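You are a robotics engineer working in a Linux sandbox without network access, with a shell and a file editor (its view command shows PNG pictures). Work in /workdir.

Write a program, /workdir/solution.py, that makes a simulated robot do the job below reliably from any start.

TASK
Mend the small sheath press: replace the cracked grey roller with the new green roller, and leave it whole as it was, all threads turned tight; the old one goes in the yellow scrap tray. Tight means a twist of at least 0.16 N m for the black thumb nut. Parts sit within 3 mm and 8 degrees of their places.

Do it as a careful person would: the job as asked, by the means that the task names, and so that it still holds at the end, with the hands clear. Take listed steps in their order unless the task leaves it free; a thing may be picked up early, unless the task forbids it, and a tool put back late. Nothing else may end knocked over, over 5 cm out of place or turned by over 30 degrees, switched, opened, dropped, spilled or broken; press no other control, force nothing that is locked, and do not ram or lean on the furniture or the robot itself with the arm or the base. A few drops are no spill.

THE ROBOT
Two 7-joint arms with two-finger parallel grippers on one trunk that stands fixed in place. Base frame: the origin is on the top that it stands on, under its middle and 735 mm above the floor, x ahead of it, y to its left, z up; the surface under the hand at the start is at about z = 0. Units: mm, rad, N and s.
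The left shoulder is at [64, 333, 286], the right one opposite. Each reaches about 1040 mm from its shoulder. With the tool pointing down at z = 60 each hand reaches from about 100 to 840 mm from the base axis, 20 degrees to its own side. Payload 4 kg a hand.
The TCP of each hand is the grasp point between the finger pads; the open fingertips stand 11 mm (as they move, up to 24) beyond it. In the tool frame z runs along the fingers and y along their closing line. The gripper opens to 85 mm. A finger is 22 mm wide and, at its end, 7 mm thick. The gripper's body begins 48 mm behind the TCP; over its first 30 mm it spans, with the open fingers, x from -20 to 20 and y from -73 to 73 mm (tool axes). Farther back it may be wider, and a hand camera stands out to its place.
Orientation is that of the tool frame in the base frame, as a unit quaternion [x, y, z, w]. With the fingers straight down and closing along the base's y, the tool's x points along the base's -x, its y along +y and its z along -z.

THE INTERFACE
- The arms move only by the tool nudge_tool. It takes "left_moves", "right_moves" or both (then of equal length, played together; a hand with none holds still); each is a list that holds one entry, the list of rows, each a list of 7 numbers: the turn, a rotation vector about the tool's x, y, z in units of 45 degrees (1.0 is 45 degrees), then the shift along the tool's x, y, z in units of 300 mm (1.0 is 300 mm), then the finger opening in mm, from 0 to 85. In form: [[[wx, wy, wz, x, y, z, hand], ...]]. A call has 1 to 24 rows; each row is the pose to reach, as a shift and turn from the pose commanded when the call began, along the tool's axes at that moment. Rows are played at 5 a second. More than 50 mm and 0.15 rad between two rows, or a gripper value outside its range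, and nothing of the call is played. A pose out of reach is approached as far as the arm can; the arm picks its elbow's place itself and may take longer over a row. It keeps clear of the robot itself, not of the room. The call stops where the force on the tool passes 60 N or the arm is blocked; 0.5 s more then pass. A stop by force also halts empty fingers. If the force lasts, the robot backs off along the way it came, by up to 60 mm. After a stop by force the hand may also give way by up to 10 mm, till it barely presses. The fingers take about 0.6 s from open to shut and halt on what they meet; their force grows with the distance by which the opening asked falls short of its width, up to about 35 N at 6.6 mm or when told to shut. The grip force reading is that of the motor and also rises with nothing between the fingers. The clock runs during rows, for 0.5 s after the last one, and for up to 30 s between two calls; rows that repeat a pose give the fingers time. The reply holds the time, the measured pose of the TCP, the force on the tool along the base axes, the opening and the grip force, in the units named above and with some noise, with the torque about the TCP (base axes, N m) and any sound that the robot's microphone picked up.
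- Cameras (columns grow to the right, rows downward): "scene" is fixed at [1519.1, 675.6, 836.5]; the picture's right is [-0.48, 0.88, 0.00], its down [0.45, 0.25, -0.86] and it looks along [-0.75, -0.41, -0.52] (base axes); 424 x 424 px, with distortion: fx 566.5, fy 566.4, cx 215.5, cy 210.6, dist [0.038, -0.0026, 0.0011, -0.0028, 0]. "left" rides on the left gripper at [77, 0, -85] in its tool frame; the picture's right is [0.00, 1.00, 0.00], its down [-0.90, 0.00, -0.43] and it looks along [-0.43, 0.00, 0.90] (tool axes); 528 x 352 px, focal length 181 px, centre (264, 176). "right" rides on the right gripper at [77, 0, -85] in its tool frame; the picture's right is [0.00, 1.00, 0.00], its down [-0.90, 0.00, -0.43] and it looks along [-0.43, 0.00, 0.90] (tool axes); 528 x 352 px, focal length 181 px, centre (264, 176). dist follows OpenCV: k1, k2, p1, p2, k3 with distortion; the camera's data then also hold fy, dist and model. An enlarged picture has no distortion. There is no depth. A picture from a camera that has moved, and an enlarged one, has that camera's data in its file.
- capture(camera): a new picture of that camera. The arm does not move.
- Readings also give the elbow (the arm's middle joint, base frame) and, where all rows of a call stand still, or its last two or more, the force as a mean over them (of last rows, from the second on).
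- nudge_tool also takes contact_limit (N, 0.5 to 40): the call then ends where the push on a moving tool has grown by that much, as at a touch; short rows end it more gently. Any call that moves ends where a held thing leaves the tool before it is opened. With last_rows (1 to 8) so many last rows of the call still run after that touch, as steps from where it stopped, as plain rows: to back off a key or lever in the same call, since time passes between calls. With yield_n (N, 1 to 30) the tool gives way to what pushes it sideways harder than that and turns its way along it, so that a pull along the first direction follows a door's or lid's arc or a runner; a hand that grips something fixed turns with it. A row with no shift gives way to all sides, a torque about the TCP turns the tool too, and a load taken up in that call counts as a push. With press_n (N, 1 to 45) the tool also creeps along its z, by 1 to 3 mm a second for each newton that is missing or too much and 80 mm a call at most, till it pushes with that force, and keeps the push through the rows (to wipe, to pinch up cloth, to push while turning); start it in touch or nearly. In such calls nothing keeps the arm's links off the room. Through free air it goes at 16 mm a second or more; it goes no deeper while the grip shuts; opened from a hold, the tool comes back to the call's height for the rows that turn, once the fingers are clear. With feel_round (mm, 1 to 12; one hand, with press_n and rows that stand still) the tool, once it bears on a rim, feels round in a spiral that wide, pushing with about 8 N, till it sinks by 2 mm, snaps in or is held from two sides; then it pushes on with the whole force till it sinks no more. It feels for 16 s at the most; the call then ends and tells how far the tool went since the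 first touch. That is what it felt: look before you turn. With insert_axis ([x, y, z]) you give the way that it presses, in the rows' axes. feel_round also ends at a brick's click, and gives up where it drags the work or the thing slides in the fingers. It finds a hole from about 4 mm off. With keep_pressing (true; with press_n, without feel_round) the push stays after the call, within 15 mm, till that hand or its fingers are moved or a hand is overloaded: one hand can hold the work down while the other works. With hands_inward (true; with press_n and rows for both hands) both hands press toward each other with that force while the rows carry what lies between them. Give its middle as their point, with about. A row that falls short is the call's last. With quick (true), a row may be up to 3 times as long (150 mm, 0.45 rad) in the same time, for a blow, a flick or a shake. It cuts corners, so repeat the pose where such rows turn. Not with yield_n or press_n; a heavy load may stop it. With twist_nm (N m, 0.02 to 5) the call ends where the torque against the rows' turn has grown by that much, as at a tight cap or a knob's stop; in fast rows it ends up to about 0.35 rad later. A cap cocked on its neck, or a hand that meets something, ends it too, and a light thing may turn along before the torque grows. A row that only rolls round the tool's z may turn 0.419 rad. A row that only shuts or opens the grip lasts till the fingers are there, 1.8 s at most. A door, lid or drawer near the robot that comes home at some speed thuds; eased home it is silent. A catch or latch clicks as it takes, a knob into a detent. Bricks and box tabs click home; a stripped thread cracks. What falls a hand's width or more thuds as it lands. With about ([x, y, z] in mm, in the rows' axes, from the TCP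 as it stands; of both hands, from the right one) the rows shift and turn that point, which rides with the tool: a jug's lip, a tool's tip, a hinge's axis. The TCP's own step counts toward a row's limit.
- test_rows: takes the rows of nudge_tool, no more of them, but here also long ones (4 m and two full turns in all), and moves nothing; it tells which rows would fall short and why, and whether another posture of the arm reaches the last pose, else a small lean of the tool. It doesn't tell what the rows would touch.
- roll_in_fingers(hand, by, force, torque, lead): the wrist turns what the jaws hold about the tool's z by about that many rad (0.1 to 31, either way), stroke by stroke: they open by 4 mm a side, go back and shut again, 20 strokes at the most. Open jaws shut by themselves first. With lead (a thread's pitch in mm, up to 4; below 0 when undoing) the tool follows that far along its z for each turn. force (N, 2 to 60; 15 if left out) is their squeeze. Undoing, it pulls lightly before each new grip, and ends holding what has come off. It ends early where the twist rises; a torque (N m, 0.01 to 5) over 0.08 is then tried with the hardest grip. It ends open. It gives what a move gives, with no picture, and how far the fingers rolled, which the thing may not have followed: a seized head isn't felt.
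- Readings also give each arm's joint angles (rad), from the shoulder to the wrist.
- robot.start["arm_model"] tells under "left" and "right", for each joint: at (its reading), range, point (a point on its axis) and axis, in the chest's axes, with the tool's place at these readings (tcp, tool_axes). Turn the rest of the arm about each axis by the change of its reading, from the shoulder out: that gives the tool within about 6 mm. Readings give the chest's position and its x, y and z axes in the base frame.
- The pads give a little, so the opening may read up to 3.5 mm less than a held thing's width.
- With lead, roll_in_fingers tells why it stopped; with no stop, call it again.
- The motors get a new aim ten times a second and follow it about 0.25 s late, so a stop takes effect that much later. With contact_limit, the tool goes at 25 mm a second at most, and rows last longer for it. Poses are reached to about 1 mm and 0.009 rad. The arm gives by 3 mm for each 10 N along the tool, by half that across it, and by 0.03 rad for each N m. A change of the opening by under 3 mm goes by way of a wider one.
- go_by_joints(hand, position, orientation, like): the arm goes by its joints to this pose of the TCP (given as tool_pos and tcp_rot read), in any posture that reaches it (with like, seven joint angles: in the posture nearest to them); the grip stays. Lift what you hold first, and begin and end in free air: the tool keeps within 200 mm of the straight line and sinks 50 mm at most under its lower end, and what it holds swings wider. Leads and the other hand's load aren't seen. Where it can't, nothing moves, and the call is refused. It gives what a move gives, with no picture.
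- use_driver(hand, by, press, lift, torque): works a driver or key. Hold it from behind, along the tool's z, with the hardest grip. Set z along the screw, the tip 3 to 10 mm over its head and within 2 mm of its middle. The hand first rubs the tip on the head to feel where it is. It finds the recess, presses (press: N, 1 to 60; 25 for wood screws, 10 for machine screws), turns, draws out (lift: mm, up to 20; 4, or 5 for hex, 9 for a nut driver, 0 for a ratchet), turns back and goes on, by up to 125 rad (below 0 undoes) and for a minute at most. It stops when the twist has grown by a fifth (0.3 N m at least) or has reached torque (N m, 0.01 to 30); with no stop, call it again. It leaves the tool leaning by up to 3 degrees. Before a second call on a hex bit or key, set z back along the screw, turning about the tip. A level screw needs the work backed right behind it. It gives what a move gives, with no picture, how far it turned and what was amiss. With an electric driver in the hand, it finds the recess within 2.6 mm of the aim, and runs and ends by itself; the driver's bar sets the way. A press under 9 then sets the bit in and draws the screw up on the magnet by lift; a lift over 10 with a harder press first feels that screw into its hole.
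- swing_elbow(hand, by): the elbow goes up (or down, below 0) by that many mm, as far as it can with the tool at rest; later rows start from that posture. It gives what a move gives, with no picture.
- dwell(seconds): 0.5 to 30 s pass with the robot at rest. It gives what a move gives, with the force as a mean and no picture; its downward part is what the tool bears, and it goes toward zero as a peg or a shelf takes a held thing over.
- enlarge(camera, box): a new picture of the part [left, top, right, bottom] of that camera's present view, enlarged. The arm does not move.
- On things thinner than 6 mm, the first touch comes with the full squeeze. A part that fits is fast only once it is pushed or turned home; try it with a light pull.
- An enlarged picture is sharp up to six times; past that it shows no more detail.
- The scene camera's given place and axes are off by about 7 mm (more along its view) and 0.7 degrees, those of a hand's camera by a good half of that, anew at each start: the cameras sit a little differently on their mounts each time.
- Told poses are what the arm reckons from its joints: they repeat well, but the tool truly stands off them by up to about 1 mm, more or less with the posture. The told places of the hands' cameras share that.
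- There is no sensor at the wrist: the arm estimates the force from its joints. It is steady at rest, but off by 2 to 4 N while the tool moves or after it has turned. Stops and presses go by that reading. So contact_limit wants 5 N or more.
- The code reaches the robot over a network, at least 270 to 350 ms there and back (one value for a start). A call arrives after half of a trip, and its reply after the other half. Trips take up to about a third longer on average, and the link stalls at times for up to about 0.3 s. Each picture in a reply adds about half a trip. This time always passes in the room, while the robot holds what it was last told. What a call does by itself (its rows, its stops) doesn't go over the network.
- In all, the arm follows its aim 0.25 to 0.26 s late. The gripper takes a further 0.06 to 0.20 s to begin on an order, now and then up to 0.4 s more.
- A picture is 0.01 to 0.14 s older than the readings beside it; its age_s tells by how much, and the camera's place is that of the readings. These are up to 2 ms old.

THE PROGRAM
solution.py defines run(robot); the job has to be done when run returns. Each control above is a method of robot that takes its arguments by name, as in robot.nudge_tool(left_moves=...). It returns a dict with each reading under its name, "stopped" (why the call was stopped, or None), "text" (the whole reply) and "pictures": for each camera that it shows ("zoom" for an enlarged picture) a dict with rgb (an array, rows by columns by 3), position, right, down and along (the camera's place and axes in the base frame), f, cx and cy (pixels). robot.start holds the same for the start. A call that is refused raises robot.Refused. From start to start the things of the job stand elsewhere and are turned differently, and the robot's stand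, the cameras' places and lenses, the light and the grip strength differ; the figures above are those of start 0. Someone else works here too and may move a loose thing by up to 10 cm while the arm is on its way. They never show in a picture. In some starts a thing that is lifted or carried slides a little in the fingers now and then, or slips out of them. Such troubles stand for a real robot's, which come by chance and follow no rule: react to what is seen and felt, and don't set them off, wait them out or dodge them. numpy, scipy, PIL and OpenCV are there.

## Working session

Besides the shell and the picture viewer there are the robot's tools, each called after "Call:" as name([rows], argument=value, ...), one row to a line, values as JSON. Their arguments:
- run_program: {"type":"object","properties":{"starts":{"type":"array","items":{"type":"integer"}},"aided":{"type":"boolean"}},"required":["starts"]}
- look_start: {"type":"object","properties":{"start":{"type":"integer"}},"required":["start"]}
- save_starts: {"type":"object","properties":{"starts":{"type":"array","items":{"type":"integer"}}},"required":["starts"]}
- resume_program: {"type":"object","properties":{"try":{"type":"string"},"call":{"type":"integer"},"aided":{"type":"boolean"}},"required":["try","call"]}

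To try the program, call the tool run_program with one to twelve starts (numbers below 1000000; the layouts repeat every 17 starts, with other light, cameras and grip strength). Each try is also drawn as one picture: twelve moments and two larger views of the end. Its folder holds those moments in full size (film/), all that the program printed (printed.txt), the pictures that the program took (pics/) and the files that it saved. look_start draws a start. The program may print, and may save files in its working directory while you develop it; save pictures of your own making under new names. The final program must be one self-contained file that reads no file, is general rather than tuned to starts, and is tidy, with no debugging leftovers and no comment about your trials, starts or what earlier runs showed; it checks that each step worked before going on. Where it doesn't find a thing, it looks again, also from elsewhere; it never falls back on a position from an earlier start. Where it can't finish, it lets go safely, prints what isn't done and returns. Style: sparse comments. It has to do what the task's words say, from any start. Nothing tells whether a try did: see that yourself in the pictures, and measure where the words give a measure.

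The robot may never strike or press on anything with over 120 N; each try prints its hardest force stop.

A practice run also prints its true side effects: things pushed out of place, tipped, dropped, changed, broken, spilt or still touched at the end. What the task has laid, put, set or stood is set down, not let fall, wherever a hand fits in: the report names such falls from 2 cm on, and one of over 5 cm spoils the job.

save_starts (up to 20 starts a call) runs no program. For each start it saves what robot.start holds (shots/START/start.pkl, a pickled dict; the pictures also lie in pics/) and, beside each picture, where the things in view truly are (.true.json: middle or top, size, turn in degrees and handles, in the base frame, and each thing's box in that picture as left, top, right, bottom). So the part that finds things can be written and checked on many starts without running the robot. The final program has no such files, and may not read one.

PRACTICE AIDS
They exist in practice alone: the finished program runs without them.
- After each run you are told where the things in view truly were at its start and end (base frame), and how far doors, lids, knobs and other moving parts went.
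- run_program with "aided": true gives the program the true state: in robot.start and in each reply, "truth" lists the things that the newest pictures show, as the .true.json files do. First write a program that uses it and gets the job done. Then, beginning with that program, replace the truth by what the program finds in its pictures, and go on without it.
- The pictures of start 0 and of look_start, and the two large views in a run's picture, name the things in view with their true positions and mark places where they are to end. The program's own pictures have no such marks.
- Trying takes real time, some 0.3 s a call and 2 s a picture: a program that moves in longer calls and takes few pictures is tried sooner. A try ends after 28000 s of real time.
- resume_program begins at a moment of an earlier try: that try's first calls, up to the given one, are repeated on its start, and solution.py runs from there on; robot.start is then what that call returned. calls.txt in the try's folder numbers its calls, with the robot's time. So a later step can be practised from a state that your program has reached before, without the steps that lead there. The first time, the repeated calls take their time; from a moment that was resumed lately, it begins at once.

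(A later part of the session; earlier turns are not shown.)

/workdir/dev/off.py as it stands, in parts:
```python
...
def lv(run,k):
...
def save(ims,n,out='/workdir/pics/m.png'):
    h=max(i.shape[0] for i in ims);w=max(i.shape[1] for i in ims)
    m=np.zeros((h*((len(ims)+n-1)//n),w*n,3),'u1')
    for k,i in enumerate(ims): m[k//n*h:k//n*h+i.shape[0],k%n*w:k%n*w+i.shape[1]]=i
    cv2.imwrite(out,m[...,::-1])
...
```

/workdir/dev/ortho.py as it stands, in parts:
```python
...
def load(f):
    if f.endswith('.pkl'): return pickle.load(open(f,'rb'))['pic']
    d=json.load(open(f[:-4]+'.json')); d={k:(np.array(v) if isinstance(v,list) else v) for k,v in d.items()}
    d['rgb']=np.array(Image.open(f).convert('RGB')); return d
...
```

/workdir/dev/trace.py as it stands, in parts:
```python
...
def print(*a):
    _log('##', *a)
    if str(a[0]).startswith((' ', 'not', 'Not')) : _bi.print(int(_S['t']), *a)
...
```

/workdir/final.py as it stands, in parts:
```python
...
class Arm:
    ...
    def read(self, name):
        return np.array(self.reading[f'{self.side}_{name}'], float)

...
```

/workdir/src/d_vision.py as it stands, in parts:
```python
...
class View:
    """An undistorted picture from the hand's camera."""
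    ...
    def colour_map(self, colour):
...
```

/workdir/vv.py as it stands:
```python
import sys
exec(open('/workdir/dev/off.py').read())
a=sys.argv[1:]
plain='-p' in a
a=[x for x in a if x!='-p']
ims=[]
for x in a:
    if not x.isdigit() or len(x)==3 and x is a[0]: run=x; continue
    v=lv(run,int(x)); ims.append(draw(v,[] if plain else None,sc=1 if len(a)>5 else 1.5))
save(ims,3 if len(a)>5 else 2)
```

Call:
run_program(starts=[0], aided=true)

```text
start 0: the program ran to its end; ended at 659 s after 154 calls; force stops 0; side effects: mangle worn is still touched; picture: runs/013_start0/film.png
truly, at the start (base frame, mm): green roller middle [831.0, 156.0, 32.0], turned 174.0 degrees; brass bearing block middle [658.0, 179.0, 138.0], turned -180.0 degrees; red rubber spring middle [658.0, 180.0, 153.0], turned -180.0 degrees; brass bearing block middle [502.0, 179.0, 138.0], turned -180.0 degrees; red rubber spring middle [502.0, 180.0, 153.0], turned 180.0 degrees; top bar middle [580.0, 179.0, 168.0], turned 180.0 degrees; black thumb nut middle [695.0, 179.0, 182.0], turned -180.0 degrees; black thumb nut middle [465.0, 179.0, 182.0], turned -180.0 degrees; cracked grey roller middle [580.0, 178.0, 108.0], turned -180.0 degrees; mangle scrap top [265.0, 169.0, 16.0], turned -180.0 degrees; sheath press leaflet middle [619.0, -134.0, 133.0], turned 163.0 degrees; yellow scrap tray middle [265.0, 168.0, 27.0], turned -180.0 degrees
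truly, at the end (base frame, mm): green roller middle [831.0, 156.0, 32.0], turned 174.0 degrees; brass bearing block middle [422.0, 323.0, 33.0], turned 180.0 degrees; red rubber spring middle [421.0, 323.0, 48.0], turned 166.0 degrees; brass bearing block middle [336.0, 333.0, 33.0], turned -180.0 degrees; red rubber spring middle [336.0, 333.0, 48.0], turned -162.0 degrees; top bar middle [590.0, 332.0, 17.0], turned -180.0 degrees; black thumb nut middle [765.0, 338.0, 20.0], turned 141.0 degrees; black thumb nut middle [375.0, 322.0, 20.0], turned 40.0 degrees; cracked grey roller middle [755.0, 272.0, 86.0], turned 180.0 degrees; mangle scrap top [265.0, 169.0, 16.0], turned -180.0 degrees; small sheath press middle [580.0, 191.0, 98.0], turned -180.0 degrees; small sheath press crank middle [567.0, 178.0, 66.0], turned to 385.9 degrees (shut 0.0, open 360.0); repair work board middle [565.0, 211.0, 17.0], turned -180.0 degrees; iron weight middle [1045.0, 30.0, 23.0], turned 0.0 degrees; sheath press leaflet middle [619.0, -134.0, 133.0], turned 163.0 degrees
truly, parts that move: small sheath press crank turns from 0 (shut) to 360 (open) degrees: 17.4 at the start, 17.4 to 394.3 on the way, 385.9 at the end
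627   the tray is out of reach
637   there is no room for the grey roller
644   there is no room for the grey roller
651   there is no room for the grey roller
658   there is no room for the grey roller
658 not done: scrapping the grey roller
```

```bash
cd /workdir && cat > lg <<'EOF'
#!/bin/sh
# lg RUN [from-time] [to-time]
f=$(ls -d /workdir/runs/$1*/ | head -1)log.txt
awk -v a=${2:-0} -v b=${3:-99999} '$1>=a && $1<=b || $1 !~ /^[0-9]/' $f | sed 's/   */ /g; s/\[ /[/g; s/ \]/]/g; s/ q \[[^]]*\]//; s/contact_limit/cl/' | cut -c1-${W:-230}
EOF
chmod +x lg; ./lg 013 40
```

```text
 41.4 22 nudge 6 [464.6 177.3 245.9 -0.2 -0.1 -0.1] F [0.1, -2.2, -3.4] w 85.1 
 41.4 press [580.2 177.3 10.8 -0.2 0. -0.] mount [-0.8 -1.8 2. -0.3 -0.1 0.1] [223. 200.2 165.6]
 41.4 ## finding the green roller
 46.4 24 nudge 9 [831.8 205.3 193.9 0.1 -14.8 -2.7] F [2.0, -2.2, -3.0] w 85.1 
 46.4 track 26 green roller 0.9 [831.4 154.6 31.1 173.4 0.2 -0.] true [831.0, 156.0, 32.0] 174.0 tilt 0 err [0.4 -1.4 -0.9]
 46.4 scan green roller True 1.0
 46.4 ## finding the scrap tray
 52.8 27 nudge 15 [279.8 198.3 200.2 -0. -0.2 0.1] F [0.2, -3.4, -2.8] w 85.1 
 52.8 track 29 scrap tray 0.76 [265.4 165.6 10.1 -0.1 0. 1.4] true [265.0, 168.0, 27.0] -180.0 tilt 0 err [0.4 -2.8 -1.9]
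 52.8 scan scrap tray True 1.5
 52.8 ## undoing the near nut
 52.8 plan [0. 0. 0.] [0. 0. 18.5 0. 0. -0.] 46 0.0
 57.0 30 nudge 5 [465.9 177.1 254.1 0.1 -0. 0.2] F [-0.6, -3.1, -5.3] w 46.4 
 57.0 track 31 near nut 0.9 [465.1 177.5 181.9 -0.2 0.2 -0.2] true [465.0, 179.0, 182.0] -180.0 tilt 0 err [0.1 -1.5 -0.1]
 58.7 32 nudge 1 [465.4 176.9 234.5 -0. -0.1 0.1] F [-0.3, -3.1, -2.4] w 46.4 
 61.4 33 nudge 9 {'cl': 10} [465.5 177.4 200. 0.1 -0.2 0.1] F [0.6, 0.3, 0.1] w 46.4 
 131.2 34 roll_ 0 {'by': -31, 'lead': -1.25, 'force': 30} [465.8 178.6 202.4 -159.9 0.2 0.4] F [0.1, 2.3, 4.2] w 44.5 fingers rolled: -12.933 strokes: 6
 136.4 35 nudge 22 [464.9 178. 202.6 30.6 0. -0.] F [0.0, 1.1, -0.8] w 44.5 
 138.1 36 nudge 4 [464.9 177.2 202.6 -0.3 0. 0.1] F [0.4, 0.0, -1.6] w 44.5 
 200.4 37 roll_ 0 {'by': -31, 'lead': -1.25, 'force': 30} [465.7 178.5 204.8 -160. 0.2 0.] F [-1.1, 1.7, 4.3] w 43.9 fingers rolled: -12.915 strokes: 5
 205.6 38 nudge 22 [465.5 177.8 205.4 30.3 0.1 -0.1] F [0.9, 1.5, -1.3] w 43.9 
 207.3 39 nudge 4 [465.6 177.8 204.7 -0.5 0.1 0.1] F [2.5, 1.4, -1.2] w 43.9 
 266.9 40 roll_ 0 {'by': -31, 'lead': -1.25, 'force': 30} [465.6 178. 212.1 -160.5 0.4 0.3] F [-0.2, 2.2, 3.2] w 29.2 it has come off its thread and is still held fingers rolled: -12.915 strokes: 5 stopped: it has come off its thr
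 268.4 41 nudge 3 {'cl': 12} [465. 178.4 223.7 -160.5 0.4 0.3] F [-0.4, 1.1, -1.1] w 29.2 
 268.4 hold 42 near nut 0.88 [0.3 0.1 -17.6 -0. -0.4 -0.] true [465.0, 178.0, 206.0] -120.0 tilt 0 err [0. -0.1 -0.4]
 268.4 spot [-205. 145. 8.] 0.0
 274.3 43 nudge 22 [389.3 300.4 196.1 30.9 0.4 0.1] F [1.0, -1.9, -3.7] w 29.2 
 276.7 44 nudge 8 [375.7 322.4 91.3 0.1 0.5 0.3] F [1.1, -1.8, -4.4] w 29.2 
 276.7 spot [-205. 145. 8.] 0.0
 278.4 46 nudge 2 [375.3 323.2 56.5 0.1 0.5 0.] F [1.7, -1.0, -4.0] w 29.2 
 278.4 hold 47 near nut 0.89 [0.3 0. -17.5 0. -0.4 -0.] true [375.0, 323.0, 39.0] 41.0 tilt 1 err [0.2 -0.1 0.5]
 280.0 48 nudge 1 [375.5 322.7 44.2 -0.3 0.3 -0.] F [2.1, -1.8, -3.7] w 29.2 
 281.7 49 nudge 4 {'cl': 8} [376. 322.4 37.8 -0.3 0.3 -0.] F [-1.1, 1.4, 4.4] w 29.2 
 283.4 50 nudge 1 [375.7 322.3 37.7 -0.3 0.5 -0.1] F [-0.2, 0.7, -0.7] w 42.5 
 285.2 51 nudge 5 {'cl': 15} [375.3 322.8 54.8 -0.3 0.3 -0.1] F [-0.3, 1.4, 0.7] w 42.5 
 286.2 52 nudge 1 [375.6 322.8 90.4 -0.3 0.3 -0.1] F [-0.9, -0.7, 0.5] w 42.5 
 286.2 track 53 near nut 0.86 [375.8 322.4 20.4 -0.3 -0.1 0.1] true [375.0, 322.0, 20.0] 40.0 tilt 0 err [0.8 0.4 0.4]
 286.2 ## undoing the far nut
 286.2 plan [0. 0. 0.] [0. 0. 18.5 0. 0. -0.] 46 0.0
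 290.0 54 nudge 10 [694.7 177.1 255.7 -0.3 0.3 -0.] F [0.0, 0.7, 0.6] w 46.4 
 290.0 track 55 far nut 0.85 [695.3 177.6 182.1 -0.2 0.2 0.] true [695.0, 179.0, 182.0] -180.0 tilt 0 err [0.3 -1.4 0.1]
 291.7 56 nudge 1 [695.1 177.7 236.7 -0.3 -0.1 0.] F [-2.1, 1.0, 0.0] w 46.4 
 294.3 57 nudge 9 {'cl': 10} [695.3 177.8 201. -0.3 0. 0.1] F [0.5, -1.1, -0.1] w 46.1 
 363.4 58 roll_ 0 {'by': -31, 'lead': -1.25, 'force': 30} [695.5 178. 204.3 159.5 0.1 -0.1] F [-0.5, 0.1, 4.2] w 44.8 fingers rolled: -12.235 strokes: 6
 368.4 59 nudge 21 [695.6 178.3 204.2 -0.2 -0.1 0.1] F [1.5, -0.8, 0.4] w 44.8 
 445.1 60 roll_ 0 {'by': -31, 'lead': -1.25, 'force': 30} [695.7 178. 207.7 159.5 0.5 0.1] F [-0.6, 1.4, 3.1] w 43.9 fingers rolled: -15.359 strokes: 6
 450.3 61 nudge 21 [695.3 177.6 207.5 0. 0.1 0.1] F [0.9, -1.3, 0.7] w 43.9 
 508.1 62 roll_ 0 {'by': -31, 'lead': -1.25, 'force': 30} [694.6 178.3 215.1 149.8 -0. 0.4] F [0.8, -1.1, 2.6] w 29.5 it has come off its thread and is still held fingers rolled: -12.043 strokes: 5 stopped: it has come off its thr
 509.4 63 nudge 2 {'cl': 12} [694.3 177.9 224.1 149.8 -0. 0.4] F [-0.5, 0.1, 0.4] w 29.5 
 509.4 hold 64 far nut 0.89 [-0.7 -0. -20.9 0. 0.1 -0.1] true [694.0, 178.0, 203.0] -69.0 tilt 0 err [0.7 -0.8 -0.1]
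 509.4 spot [185. 160. 8.] 0.0
 515.5 65 nudge 22 [740.8 336.4 225.5 0.1 -0.1 0.2] F [0.3, 0.0, -2.9] w 29.5 
 517.4 66 nudge 5 [766.5 336.7 96.8 0.1 -0.2 0.2] F [-0.7, 0.1, -1.7] w 29.5 
 517.4 spot [185. 160. 8.] 0.0
 519.5 68 nudge 2 [766.3 336.7 59.3 -0.5 -0.1 0.2] F [-1.2, -1.4, -1.8] w 29.5 
 519.5 hold 69 far nut 0.9 [-0.6 -0.1 -20.7 0. -0.1 -0.2] true [765.0, 337.0, 39.0] 141.0 tilt 0 err [0.6 -0.2 -0.2]
 521.2 70 nudge 1 [765.9 337.2 47.9 -0.5 -0.1 0.2] F [0.4, -1.1, -1.7] w 29.5 
 522.8 71 nudge 4 {'cl': 8} [766.1 337.3 40.9 -0.5 -0.1 0.2] F [-3.1, 0.1, 4.0] w 29.5 
 524.6 72 nudge 1 [766. 337.2 40.8 -0.5 -0.1 0.2] F [-0.6, 0.5, -0.1] w 41.6 
 526.3 73 nudge 4 {'cl': 15} [766.4 337.2 58.2 -0.5 -0.1 0.2] F [-1.2, 0.2, 0.0] w 41.6 
 527.3 74 nudge 1 [765.8 336.7 92.5 -0.5 0. 0.2] F [0.3, -0.6, -1.1] w 41.6 
 527.3 track 75 far nut 0.89 [765. 337. 20.1 -0.5 -0.1 -0.1] true [765.0, 338.0, 20.0] 141.0 tilt 0 err [-0. -1. 0.1]
 527.3 ## taking off the top bar
 527.3 plan [0. 0. 0.] [22. 0. 20.8 0. 0. -0.] 42 0.0
 531.1 76 nudge 7 [603.8 177.8 243.5 -0.3 0.3 -0.] F [-0.3, -0.3, 0.1] w 41.6 
 531.1 track 77 top bar 0.95 [580.4 178.6 167.9 -0.1 0.1 -0.] true [580.0, 179.0, 168.0] -180.0 tilt 2 err [0.4 -0.4 -0.1]
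 533.5 78 nudge 1 [602.3 178.6 224.5 0.2 0.3 -0.1] F [0.5, -0.4, 0.7] w 41.6 
 536.1 79 nudge 9 {'cl': 10} [602.9 178.3 188.8 0.2 0.3 0.] F [1.5, -1.4, -0.1] w 41.6 
 537.5 80 nudge 1 [602.8 178.3 189.3 0.2 0.2 -0.1] F [-0.5, -1.3, -0.6] w 25.9 
 539.8 81 nudge 7 {'cl': 12} [602.7 178.4 223.2 0.2 0.2 0.] F [-0.6, 1.2, -3.2] w 25.9 
 539.8 hold 83 top bar 0.9 [-22.5 0.2 -20.7 -0.2 0.4 -0.1] true [580.0, 179.0, 202.0] -180.0 tilt 1 err [0.1 -0.5 0.5]
 539.8 spot [10. 155. 5.] 0.0
 543.9 84 nudge 11 [613.3 331.9 91.4 0.1 -0.2 0.2] F [-0.7, 1.2, -2.0] w 25.9 
 543.9 spot [10. 155. 5.] 0.0
 545.7 86 nudge 2 [612.9 331.6 56.5 0.1 -0.2 0.1] F [0.1, 1.6, -3.2] w 25.9 
 545.7 hold 88 top bar 0.91 [-21.9 0.1 -21.5 -0.2 0.4 -0.2] true [590.0, 332.0, 36.0] -180.0 tilt 1 err [0.8 -0.5 -1.3]
 547.8 89 nudge 1 [612.2 331.9 45.8 0.1 -0.2 0.1] F [0.5, 0.6, -2.8] w 25.9 
 549.4 90 nudge 4 {'cl': 8} [612.7 331.8 37.9 0.1 -0. 0.2] F [0.0, 0.0, 2.0] w 25.9 
 550.7 91 nudge 1 [612.7 331.6 35.8 0.1 -0.2 0.2] F [0.1, -0.1, -0.1] w 38.3 
 552.5 92 nudge 5 {'cl': 15} [612.1 331.6 55.8 0.1 -0.2 0.2] F [0.8, 1.3, -0.1] w 38.3 
 553.5 93 nudge 1 [611.6 331.6 91.1 0.1 -0.3 0.2] F [-0.2, 1.3, -0.4] w 38.3 
 553.5 track 94 top bar 0.91 [590.3 331.5 16.6 -0. 0.5 0.] true [590.0, 332.0, 17.0] -180.0 tilt 0 err [0.3 -0.5 -0.4]
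 553.5 ## taking off the near block
 553.5 plan [0. 0. 0.] [0. 0. 38.2 0. 0. -0.] 48 0.0
 556.5 95 nudge 7 [502.6 176.9 209.6 -0.3 -0.1 0.1] F [-1.1, 0.8, -0.4] w 48.4 
 556.5 track 96 near block 0.91 [501.6 177.6 116.1 -0.4 1. -2.8] true [502.0, 180.0, 138.0] -180.0 tilt 4 err [-0. -1.4 -0.8]
 558.3 97 nudge 1 [502.6 178.4 189.6 -0.3 0.1 -0.] F [-1.8, 0.8, 0.9] w 48.4 
 560.9 98 nudge 9 {'cl': 10} [501.9 178.3 153.8 -0.3 0.1 -0.] F [1.2, 1.5, -0.5] w 48.4 
 562.8 99 nudge 1 [501.6 178.3 154.6 -0.3 0.2 -0.] F [2.2, -1.4, -1.3] w 32.0 
 564.9 100 nudge 6 {'cl': 12} [502.2 178.3 181.5 -0.3 0.1 -0.] F [-0.8, 1.8, -0.5] w 32.0 
 564.9 hold 101 near block 0.92 [-0.7 -0.2 -38.6 -0.2 -0.9 -0.4] true [502.0, 179.0, 165.0] 180.0 tilt 1 err [-0.9 -0.8 -1.3]
 564.9 spot [-245. 155. 0.] 0.0
 569.5 102 nudge 16 [336.5 332.3 104.2 0.1 0.9 0.2] F [-2.2, 1.9, -0.4] w 32.0 
 569.5 spot [-245. 155. 0.] 0.0
 571.3 104 nudge 2 [336.6 332.2 69.2 0.1 0.9 0.2] F [-1.2, 0.5, -0.2] w 32.0 
 571.3 hold 105 near block 0.93 [-0.3 -0.3 -38. -0.1 -0.6 -0.6] true [336.0, 333.0, 54.0] -180.0 tilt 1 err [-0.4 -0.7 -1.1]
 572.9 106 nudge 1 [336.2 332.8 56.7 0.1 0.5 0.3] F [-0.7, 0.7, 0.4] w 32.0 
 574.6 107 nudge 4 {'cl': 8} [336.2 332.4 49. 0.1 0.5 0.5] F [-1.5, -0.5, 2.3] w 32.0 
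 576.3 108 nudge 1 [336.4 332.6 47.4 0.1 0.5 0.5] F [-1.3, -0.5, -1.7] w 44.5 
 577.9 109 nudge 4 {'cl': 15} [336.6 332.5 67.3 0.1 0.3 0.5] F [0.0, 0.5, -0.1] w 44.5 
 578.9 110 nudge 1 [337. 332.2 102.7 0.1 0.3 0.3] F [0.4, -0.4, -0.7] w 44.5 
 578.9 track 111 near block 0.92 [335.8 332.2 10.9 0.1 -0.6 -0.2] true [336.0, 333.0, 33.0] -180.0 tilt 0 err [-0.4 -0.7 -0.9]
 578.9 ## taking off the far block
 578.9 plan [0. 0. 0.] [0. 0. 38.2 0. 0. -0.] 48 0.0
 582.5 112 nudge 9 [658. 176.9 209.1 -0.1 0. -0.] F [0.7, 0.4, 0.4] w 48.4 
 582.5 track 113 far block 0.9 [657. 177.9 115.6 -0.4 -0.7 -1.3] true [657.0, 179.0, 138.0] 180.0 tilt 2 err [-0.3 -0.6 -1.2]
 584.2 114 nudge 1 [657. 178. 189.4 -0.1 -0.2 -0.1] F [1.1, 0.0, 0.1] w 48.4 
 586.9 115 nudge 9 {'cl': 10} [657.2 178.1 153.9 -0.3 0. -0.] F [-0.7, 1.3, -0.6] w 48.4 
 588.8 116 nudge 1 [657.1 178.2 153.8 -0.3 0. -0.] F [-0.8, -1.3, 0.0] w 32.0 
 590.8 117 nudge 6 {'cl': 12} [656.8 178.5 180.8 -0.3 0. -0.] F [-0.6, 1.6, -0.3] w 32.0 
 590.8 hold 118 far block 0.92 [-0.5 -0.2 -37.8 -0.1 -0.6 -0.2] true [657.0, 179.0, 165.0] 180.0 tilt 1 err [-1.2 -0.6 -0.9]
 590.8 spot [-160. 145. -0.] 0.0
 594.9 119 nudge 12 [420.8 322.7 104. 0.2 0.7 0.2] F [0.0, 1.4, -0.1] w 32.0 
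 594.9 spot [-160. 145. -0.] 0.0
 596.6 121 nudge 2 [421.4 322.5 68.9 0.2 0.7 0.2] F [-0.2, 1.4, 0.2] w 32.0 
 596.6 hold 122 far block 0.92 [-0.4 -0.2 -37.7 -0. -0.6 -0.4] true [421.0, 323.0, 54.0] -180.0 tilt 1 err [-0.6 -0.4 -1.3]
 598.2 123 nudge 1 [421.3 322.3 56.2 -0.3 0.5 0.3] F [-1.7, 0.3, -0.6] w 32.0 
 599.9 124 nudge 4 {'cl': 8} [421.9 322.9 48.5 -0.1 0.5 0.5] F [-1.9, 0.3, 2.8] w 32.0 
 601.2 125 nudge 1 [422.1 322.9 47.3 -0.1 0.5 0.5] F [-1.1, 0.3, -0.5] w 44.5 
 602.8 126 nudge 4 {'cl': 15} [422.1 322.5 67.3 -0.1 0.5 0.5] F [1.4, 0.0, 0.1] w 44.5 
 604.0 127 nudge 1 [421.9 322.3 102.9 -0.1 0.5 0.3] F [1.8, -0.6, -0.6] w 44.5 
 604.0 track 128 far block 0.94 [421.4 322.6 10.8 -0.3 0.1 -0.4] true [422.0, 323.0, 33.0] 180.0 tilt 0 err [-0.6 -0.2 -1.]
 604.0 ## scrapping the grey roller
 607.0 129 nudge 6 [265.3 165.6 201.3 -0.1 0. -0.] F [1.5, -0.5, 0.6] w 85.1 
 607.0 track 131 scrap tray 0.77 [264.9 168.1 11.7 -0.1 0.1 -0.3] true [265.0, 168.0, 27.0] -180.0 tilt 0 err [-0. 0.1 -0.3]
 607.0 scan scrap tray True 1.9
 607.0 plan [0. 0. 0.] [0. 0. 14. 0. 0. -0.] 56 0.0
 612.4 132 nudge 8 [580.6 177.2 175.4 -0.1 0.2 0.1] F [1.7, 0.2, -0.6] w 56.3 
 612.4 track 133 grey roller 0.87 [579.5 176.8 108.2 -0. -0.3 0.] true [579.0, 178.0, 108.0] -180.0 tilt 9 err [0.5 -1.2 0.2]
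 614.0 134 nudge 1 [580.1 176.5 156.8 -0.1 0.1 0.1] F [0.7, 0.0, 2.3] w 56.3 
 616.7 135 nudge 9 {'cl': 10} [580. 176.8 121.2 -0.1 0.1 0.1] F [0.6, 0.0, -1.4] w 56.3 
 618.6 136 nudge 1 [580.9 177.2 122.8 -0.1 0.2 0.2] F [3.2, -0.1, -1.1] w 40.0 
 621.4 137 nudge 9 {'cl': 12} [579.8 177. 166.7 0. 0. 0.2] F [-1.0, 1.1, -3.3] w 40.0 
 621.4 hold 139 grey roller 0.86 [-0.4 0. -14.3 0.2 -0.8 -0.] true [579.0, 178.0, 152.0] -180.0 tilt 8 err [0.3 -1.1 0.3]
 627.2 140 nudge 19 [265.5 167.2 160.5 -90.2 0.5 -0.2] F [-0.3, 0.6, -0.8] w 40.0 
 627.2 track 141 scrap tray 0.8 [265.4 167.3 11.4 -0. 0. -0.] true [265.0, 168.0, 27.0] -180.0 tilt 0 err [0.4 -0.7 -0.6]
 627.2 ## the tray is out of reach
 630.3 142 nudge 8 {'cl': 12} [265.1 168.1 195.1 -90.2 0.5 -0.2] F [-0.2, 0.2, -4.1] w 40.0 
 630.3 spot [175. 95. 20.] 0.0
 636.0 143 nudge 22 [748.5 272.4 150.7 -0.3 0.7 -0.1] F [0.2, -0.5, -3.5] w 40.0 
 637.4 144 nudge 2 [756.3 271.5 100.2 -0.5 0.8 -0.1] F [-0.5, -0.8, -4.9] w 40.0 
 637.4 ## there is no room for the grey roller
 643.5 146 nudge 8 {'cl': 12} [756.7 271.8 134.9 -0.5 0.8 -0.1] F [0.0, 1.1, -4.7] w 40.0 
 643.5 spot [175. 95. 20.] 0.0
 644.8 147 nudge 2 [756.6 271.6 100.4 -0.5 0.8 -0.1] F [0.4, 0.5, -2.0] w 40.0 
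 644.8 ## there is no room for the grey roller
 650.0 149 nudge 7 {'cl': 12} [756.4 271.7 134.5 -0.5 0.8 -0.1] F [0.2, 0.0, -5.2] w 40.0 
 650.0 spot [175. 95. 20.] 0.0
 651.3 150 nudge 2 [756.3 271.8 100.3 -0.5 0.8 -0.1] F [-0.6, 0.5, -3.4] w 40.0 
 651.3 ## there is no room for the grey roller
 657.3 152 nudge 8 {'cl': 12} [756.6 271.6 135.3 -0.5 0.8 -0.1] F [2.8, -1.1, -4.5] w 40.0 
 657.3 spot [175. 95. 20.] 0.0
 658.8 153 nudge 2 [756.3 272.2 99.9 -0.5 0.8 -0.1] F [1.3, -0.7, -5.1] w 40.0 
 658.8 ## there is no room for the grey roller
 658.8 ## not done: scrapping the grey roller
```

View /workdir/runs/013_start0/film.png

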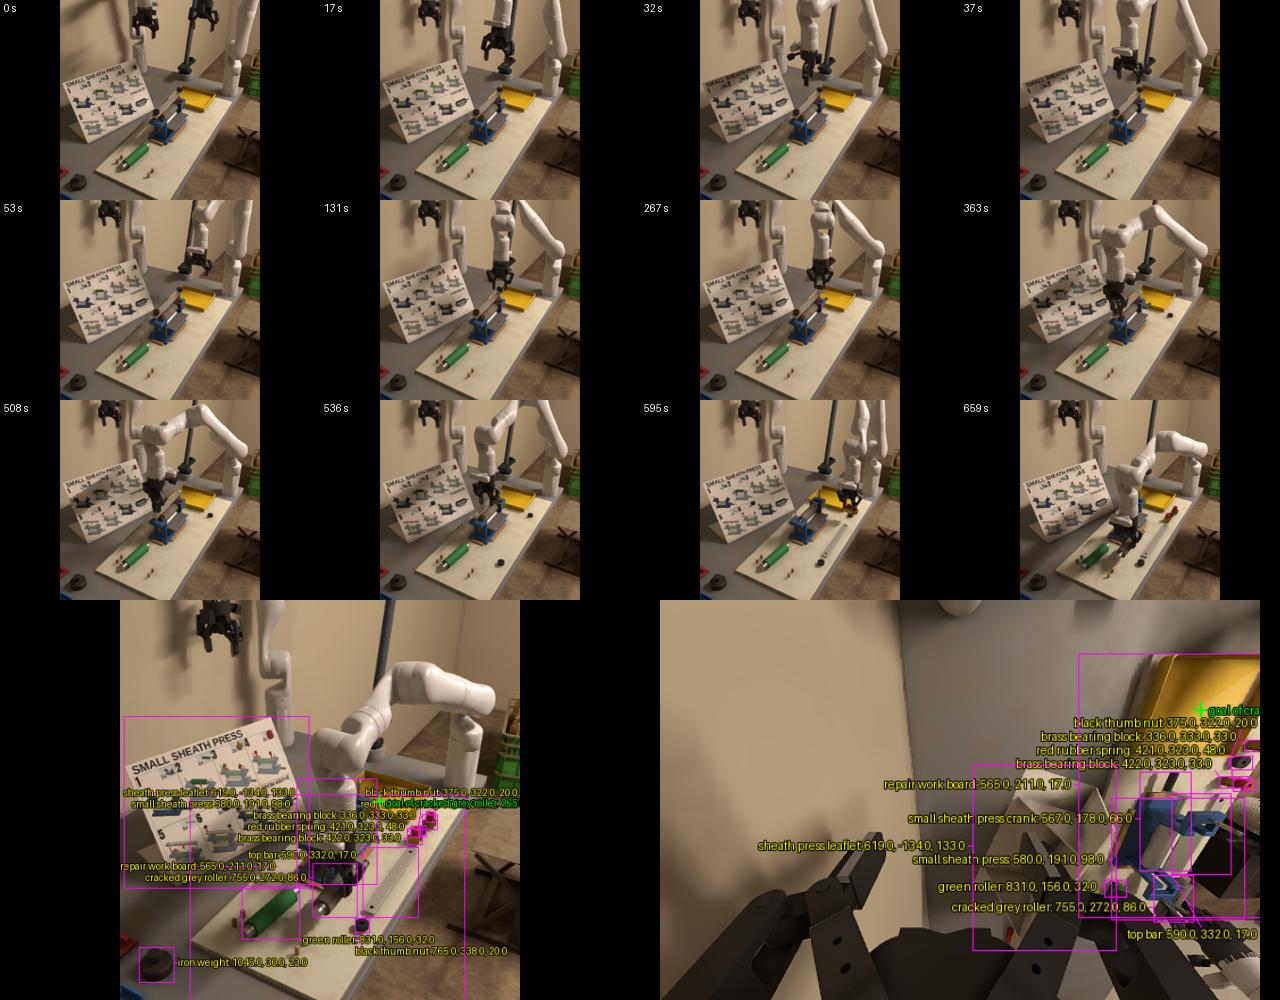

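```bash
cd /workdir && cat > dev/t2.py <<'EOF'
import pickle,glob,sys
for f in sorted(glob.glob(f'/workdir/runs/{sys.argv[1]}*/v*.pkl')):
    d=pickle.load(open(f,'rb'))
    for t in d['truth']:
        if 'crank' in t['name']: print(f[-8:], {k:v for k,v in t.items() if k not in('name','box','size')})
        if 'cracked' in t['name']: print(f[-8:], '     grey', t.get('tilt'), t.get('yaw'))
EOF
python3 dev/t2.py 013 | cut -c1-200 | head -60; python3 vv.py 013_ 141 145 77 133
```

```text
0005.pkl      grey 6 -180.0
0005.pkl {'centre': [567.0, 178.0, 66.0], 'moves': 'turns', 'axis': [-1.0, 0.0, 0.0], 'pivot': [580.0, 179.0, 68.0], 'now': 17.4, 'shut_open': [0.0, 360.0]}
0006.pkl      grey 6 -180.0
0006.pkl {'centre': [567.0, 178.0, 66.0], 'moves': 'turns', 'axis': [-1.0, 0.0, 0.0], 'pivot': [580.0, 179.0, 68.0], 'now': 17.4, 'shut_open': [0.0, 360.0]}
0009.pkl      grey 6 -180.0
0009.pkl {'centre': [567.0, 178.0, 66.0], 'moves': 'turns', 'axis': [-1.0, 0.0, 0.0], 'pivot': [580.0, 179.0, 68.0], 'now': 17.4, 'shut_open': [0.0, 360.0]}
0010.pkl      grey 6 -180.0
0010.pkl {'centre': [567.0, 178.0, 66.0], 'moves': 'turns', 'axis': [-1.0, 0.0, 0.0], 'pivot': [580.0, 179.0, 68.0], 'now': 17.4, 'shut_open': [0.0, 360.0]}
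0011.pkl      grey 6 -180.0
0011.pkl {'centre': [567.0, 178.0, 66.0], 'moves': 'turns', 'axis': [-1.0, 0.0, 0.0], 'pivot': [580.0, 179.0, 68.0], 'now': 17.4, 'shut_open': [0.0, 360.0]}
0012.pkl      grey 6 -180.0
0012.pkl {'centre': [567.0, 178.0, 66.0], 'moves': 'turns', 'axis': [-1.0, 0.0, 0.0], 'pivot': [580.0, 179.0, 68.0], 'now': 17.4, 'shut_open': [0.0, 360.0]}
0014.pkl      grey 6 -180.0
0014.pkl {'centre': [567.0, 178.0, 66.0], 'moves': 'turns', 'axis': [-1.0, 0.0, 0.0], 'pivot': [580.0, 179.0, 68.0], 'now': 17.4, 'shut_open': [0.0, 360.0]}
0017.pkl      grey 6 -180.0
0017.pkl {'centre': [567.0, 178.0, 66.0], 'moves': 'turns', 'axis': [-1.0, 0.0, 0.0], 'pivot': [580.0, 179.0, 68.0], 'now': 17.4, 'shut_open': [0.0, 360.0]}
0019.pkl      grey 6 -180.0
0019.pkl {'centre': [567.0, 178.0, 66.0], 'moves': 'turns', 'axis': [-1.0, 0.0, 0.0], 'pivot': [580.0, 179.0, 68.0], 'now': 17.4, 'shut_open': [0.0, 360.0]}
0021.pkl      grey 6 -180.0
0021.pkl {'centre': [567.0, 178.0, 66.0], 'moves': 'turns', 'axis': [-1.0, 0.0, 0.0], 'pivot': [580.0, 179.0, 68.0], 'now': 17.4, 'shut_open': [0.0, 360.0]}
0023.pkl      grey 6 -180.0
0023.pkl {'centre': [567.0, 178.0, 66.0], 'moves': 'turns', 'axis': [-1.0, 0.0, 0.0], 'pivot': [580.0, 179.0, 68.0], 'now': 17.4, 'shut_open': [0.0, 360.0]}
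0025.pkl      grey 6 -180.0
0025.pkl {'centre': [567.0, 178.0, 66.0], 'moves': 'turns', 'axis': [-1.0, 0.0, 0.0], 'pivot': [580.0, 179.0, 68.0], 'now': 17.4, 'shut_open': [0.0, 360.0]}
0026.pkl      grey 6 -180.0
0026.pkl {'centre': [567.0, 178.0, 66.0], 'moves': 'turns', 'axis': [-1.0, 0.0, 0.0], 'pivot': [580.0, 179.0, 68.0], 'now': 17.4, 'shut_open': [0.0, 360.0]}
0028.pkl      grey 6 -180.0
0028.pkl {'centre': [567.0, 178.0, 66.0], 'moves': 'turns', 'axis': [-1.0, 0.0, 0.0], 'pivot': [580.0, 179.0, 68.0], 'now': 17.4, 'shut_open': [0.0, 360.0]}
0029.pkl      grey 6 -180.0
0029.pkl {'centre': [567.0, 178.0, 66.0], 'moves': 'turns', 'axis': [-1.0, 0.0, 0.0], 'pivot': [580.0, 179.0, 68.0], 'now': 17.4, 'shut_open': [0.0, 360.0]}
0031.pkl      grey 6 -180.0
0031.pkl {'centre': [567.0, 178.0, 66.0], 'moves': 'turns', 'axis': [-1.0, 0.0, 0.0], 'pivot': [580.0, 179.0, 68.0], 'now': 17.4, 'shut_open': [0.0, 360.0]}
0042.pkl      grey 8 -180.0
0042.pkl {'centre': [567.0, 179.0, 70.0], 'moves': 'turns', 'axis': [-1.0, 0.0, 0.0], 'pivot': [580.0, 178.0, 68.0], 'now': 200.9, 'shut_open': [0.0, 360.0]}
0045.pkl      grey 8 -180.0
0045.pkl {'centre': [567.0, 179.0, 70.0], 'moves': 'turns', 'axis': [-1.0, 0.0, 0.0], 'pivot': [580.0, 178.0, 68.0], 'now': 200.9, 'shut_open': [0.0, 360.0]}
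0047.pkl      grey 8 -180.0
0047.pkl {'centre': [567.0, 179.0, 70.0], 'moves': 'turns', 'axis': [-1.0, 0.0, 0.0], 'pivot': [580.0, 178.0, 68.0], 'now': 200.9, 'shut_open': [0.0, 360.0]}
0053.pkl      grey 8 -180.0
0053.pkl {'centre': [567.0, 179.0, 70.0], 'moves': 'turns', 'axis': [-1.0, 0.0, 0.0], 'pivot': [580.0, 178.0, 68.0], 'now': 200.9, 'shut_open': [0.0, 360.0]}
0055.pkl      grey 8 -180.0
0055.pkl {'centre': [567.0, 179.0, 70.0], 'moves': 'turns', 'axis': [-1.0, 0.0, 0.0], 'pivot': [580.0, 178.0, 68.0], 'now': 200.9, 'shut_open': [0.0, 360.0]}
0064.pkl      grey 8 -180.0
0064.pkl {'centre': [567.0, 178.0, 66.0], 'moves': 'turns', 'axis': [-1.0, 0.0, 0.0], 'pivot': [580.0, 179.0, 68.0], 'now': 380.3, 'shut_open': [0.0, 360.0]}
0067.pkl      grey 8 -180.0
0067.pkl {'centre': [567.0, 178.0, 66.0], 'moves': 'turns', 'axis': [-1.0, 0.0, 0.0], 'pivot': [580.0, 179.0, 68.0], 'now': 380.3, 'shut_open': [0.0, 360.0]}
0069.pkl      grey 8 -180.0
0069.pkl {'centre': [567.0, 178.0, 66.0], 'moves': 'turns', 'axis': [-1.0, 0.0, 0.0], 'pivot': [580.0, 179.0, 68.0], 'now': 380.3, 'shut_open': [0.0, 360.0]}
0075.pkl      grey 8 -180.0
0075.pkl {'centre': [567.0, 178.0, 66.0], 'moves': 'turns', 'axis': [-1.0, 0.0, 0.0], 'pivot': [580.0, 179.0, 68.0], 'now': 380.3, 'shut_open': [0.0, 360.0]}
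0077.pkl      grey 8 -180.0
0077.pkl {'centre': [567.0, 178.0, 66.0], 'moves': 'turns', 'axis': [-1.0, 0.0, 0.0], 'pivot': [580.0, 179.0, 68.0], 'now': 380.3, 'shut_open': [0.0, 360.0]}
0082.pkl      grey 6 -180.0
0082.pkl {'centre': [567.0, 178.0, 66.0], 'moves': 'turns', 'axis': [-1.0, 0.0, 0.0], 'pivot': [580.0, 179.0, 68.0], 'now': 383.2, 'shut_open': [0.0, 360.0]}
0083.pkl      grey 6 -180.0
0083.pkl {'centre': [567.0, 178.0, 66.0], 'moves': 'turns', 'axis': [-1.0, 0.0, 0.0], 'pivot': [580.0, 179.0, 68.0], 'now': 383.2, 'shut_open': [0.0, 360.0]}
0085.pkl      grey 6 -180.0
0085.pkl {'centre': [567.0, 178.0, 66.0], 'moves': 'turns', 'axis': [-1.0, 0.0, 0.0], 'pivot': [580.0, 179.0, 68.0], 'now': 383.2, 'shut_open': [0.0, 360.0]}
0087.pkl      grey 6 -180.0
0087.pkl {'centre': [567.0, 178.0, 66.0], 'moves': 'turns', 'axis': [-1.0, 0.0, 0.0], 'pivot': [580.0, 179.0, 68.0], 'now': 383.2, 'shut_open': [0.0, 360.0]}
```

View /workdir/pics/m.png

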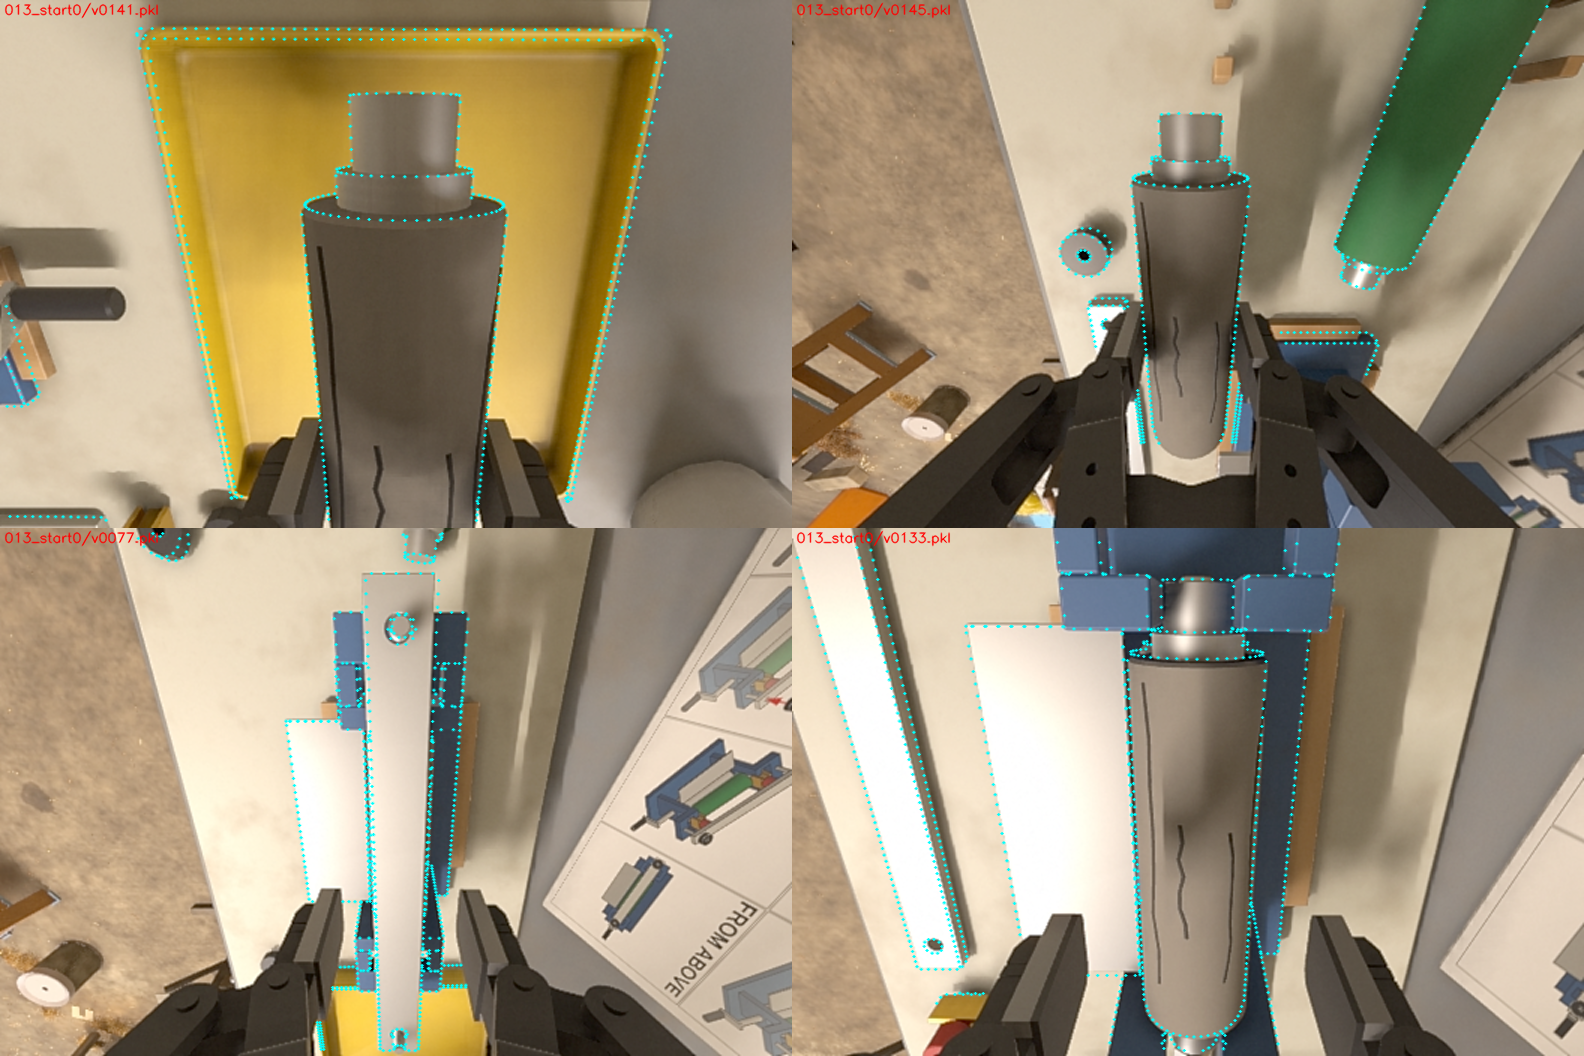

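```bash
cd /workdir && ls runs; ls runs/007_start0 | head -30; cat > dev/t2.py <<'EOF'
import pickle,glob,sys
for r in sys.argv[1:]:
  last=None
  for f in sorted(glob.glob(f'/workdir/runs/{r}*/*.pkl')):
    d=pickle.load(open(f,'rb'))
    for t in d.get('truth') or []:
        if 'crank' in t['name'] and t['now']!=last: last=t['now']; print(f[-30:], t['now'])
EOF
python3 dev/t2.py 00 | head -50; grep -h -i "side eff" -r runs/*/printed.txt | head
```

```text
002_start0
003_start0
004_start0
005_start0
006_start0
007_start0
008_start0
009_start0
010_start1
010_start2
010_start3
010_start4
010_start5
010_start6
011_start0
012_start0
013_start0
calls.txt
film
film.png
pics
printed.txt
solution.py
vl001_barheld.pkl
vl002_barlift.pkl
vl003_barfar.pkl
vl004_barnear.pkl
vl005_barboard.pkl
vl006_block.pkl
vl007_block.pkl
vl008_blocklift.pkl
vl009_scene.pkl
vl010_blockboard.pkl
vl011_blockboard.pkl
vl012_slot.pkl
vl013_slot.pkl
vl014_rollerheld.pkl
vl015_rollerlift.pkl
vl016_tray.pkl
vl017_empty.pkl
vl018_emptytop.pkl
vl019_emptytop.pkl
vl020_empty.pkl
vl021_empty.pkl
uns/004_start0/v001_fing85.pkl 17.4
r/runs/004_start0/v008_nut.pkl 20.1
r/runs/004_start0/v009_nut.pkl 59.7
r/runs/004_start0/v010_nut.pkl 121.2
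r/runs/004_start0/v011_nut.pkl 181.7
r/runs/004_start0/v012_nut.pkl 215.1
runs/006_start0/vl004_nut2.pkl 268.2
runs/006_start0/vl005_nut2.pkl 279.1
s/006_start0/vl006_nutheld.pkl 293.8
s/007_start0/vl001_barheld.pkl 294.9
s/007_start0/vl002_barlift.pkl 297.8
007_start0/vl008_blocklift.pkl 301.5
07_start0/vl010_blockboard.pkl 304.2
07_start0/vl011_blockboard.pkl 308.6
07_start0/vl014_rollerheld.pkl 309.6
/runs/008_start0/vl010_ins.pkl 309.7
s/008_start0/vl017_blockin.pkl 309.8
s/008_start0/vl018_barover.pkl 315.4
/runs/008_start0/vl019_ins.pkl 317.6
/runs/008_start0/vl020_ins.pkl 311.5
/runs/008_start0/vl021_ins.pkl 319.4
uns/008_start0/vl023_barin.pkl 325.1
s/008_start0/vl024_nutover.pkl 317.6
ns/008_start0/vl026_nutins.pkl 318.4
ns/008_start0/vl027_nutins.pkl 327.0
runs/009_start0/vl001_felt.pkl 309.7
runs/009_start0/vl002_felt.pkl 310.3
runs/009_start0/vl003_felt.pkl 311.1
runs/009_start0/vl004_felt.pkl 311.9
s/009_start0/vl005_blockin.pkl 312.4
runs/009_start0/vl006_felt.pkl 319.1
runs/009_start0/vl007_felt.pkl 323.5
runs/009_start0/vl008_felt.pkl 315.5
s/009_start0/vl009_blockin.pkl 314.7
/runs/009_start0/vl010_ins.pkl 313.7
/runs/009_start0/vl011_ins.pkl 318.5
/runs/009_start0/vl012_ins.pkl 331.4
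uns/009_start0/vl013_barin.pkl 331.3
s/009_start0/vl014_nutover.pkl 333.0
ns/009_start0/vl015_nutins.pkl 340.8
ns/009_start0/vl016_nutins.pkl 346.1
ns/009_start0/vl017_nutins.pkl 334.8
ns/009_start0/vl018_nutins.pkl 332.7
ns/009_start0/vl019_nutins.pkl 326.8
ns/009_start0/vl020_nutins.pkl 334.2
ns/009_start0/vl021_nutins.pkl 330.4
ns/009_start0/vl022_nutins.pkl 326.8
ns/009_start0/vl023_nutins.pkl 323.8
ns/009_start0/vl024_nutins.pkl 316.9
ns/009_start0/vl025_nutins.pkl 318.8
```

```bash
cd /workdir && cat > dev/t1.py <<'EOF'
exec(open('/workdir/dev/off.py').read())
ims=[]
for k in (145,45,67,85,103,120):
    v=lv('013_',k)
    ims+= [np.uint8(v.rgb), np.uint8(np.repeat(v.colour_map('board')[...,None]*255,3,2))]
save(ims,3+1)
v=lv('013_',145)
for p in [(330,110),(330,150),(320,170),(400,200),(200,100),(425,200)]:
    r,g,b=np.log((cv2.GaussianBlur(v.rgb,None,1)[p[1],p[0]]+4)/(View.white+4)); print(p,round(r-g,2),round(b-g,2),round(g,2))
EOF
python3 dev/t1.py
```

```text
(330, 110) 0.03 -0.12 -0.94
(330, 150) 0.02 -0.12 -0.98
(320, 170) 0.03 -0.11 -0.98
(400, 200) 0.05 -0.1 -0.8
(200, 100) -0.0 0.0 -0.07
(425, 200) 0.04 -0.08 -0.53
```

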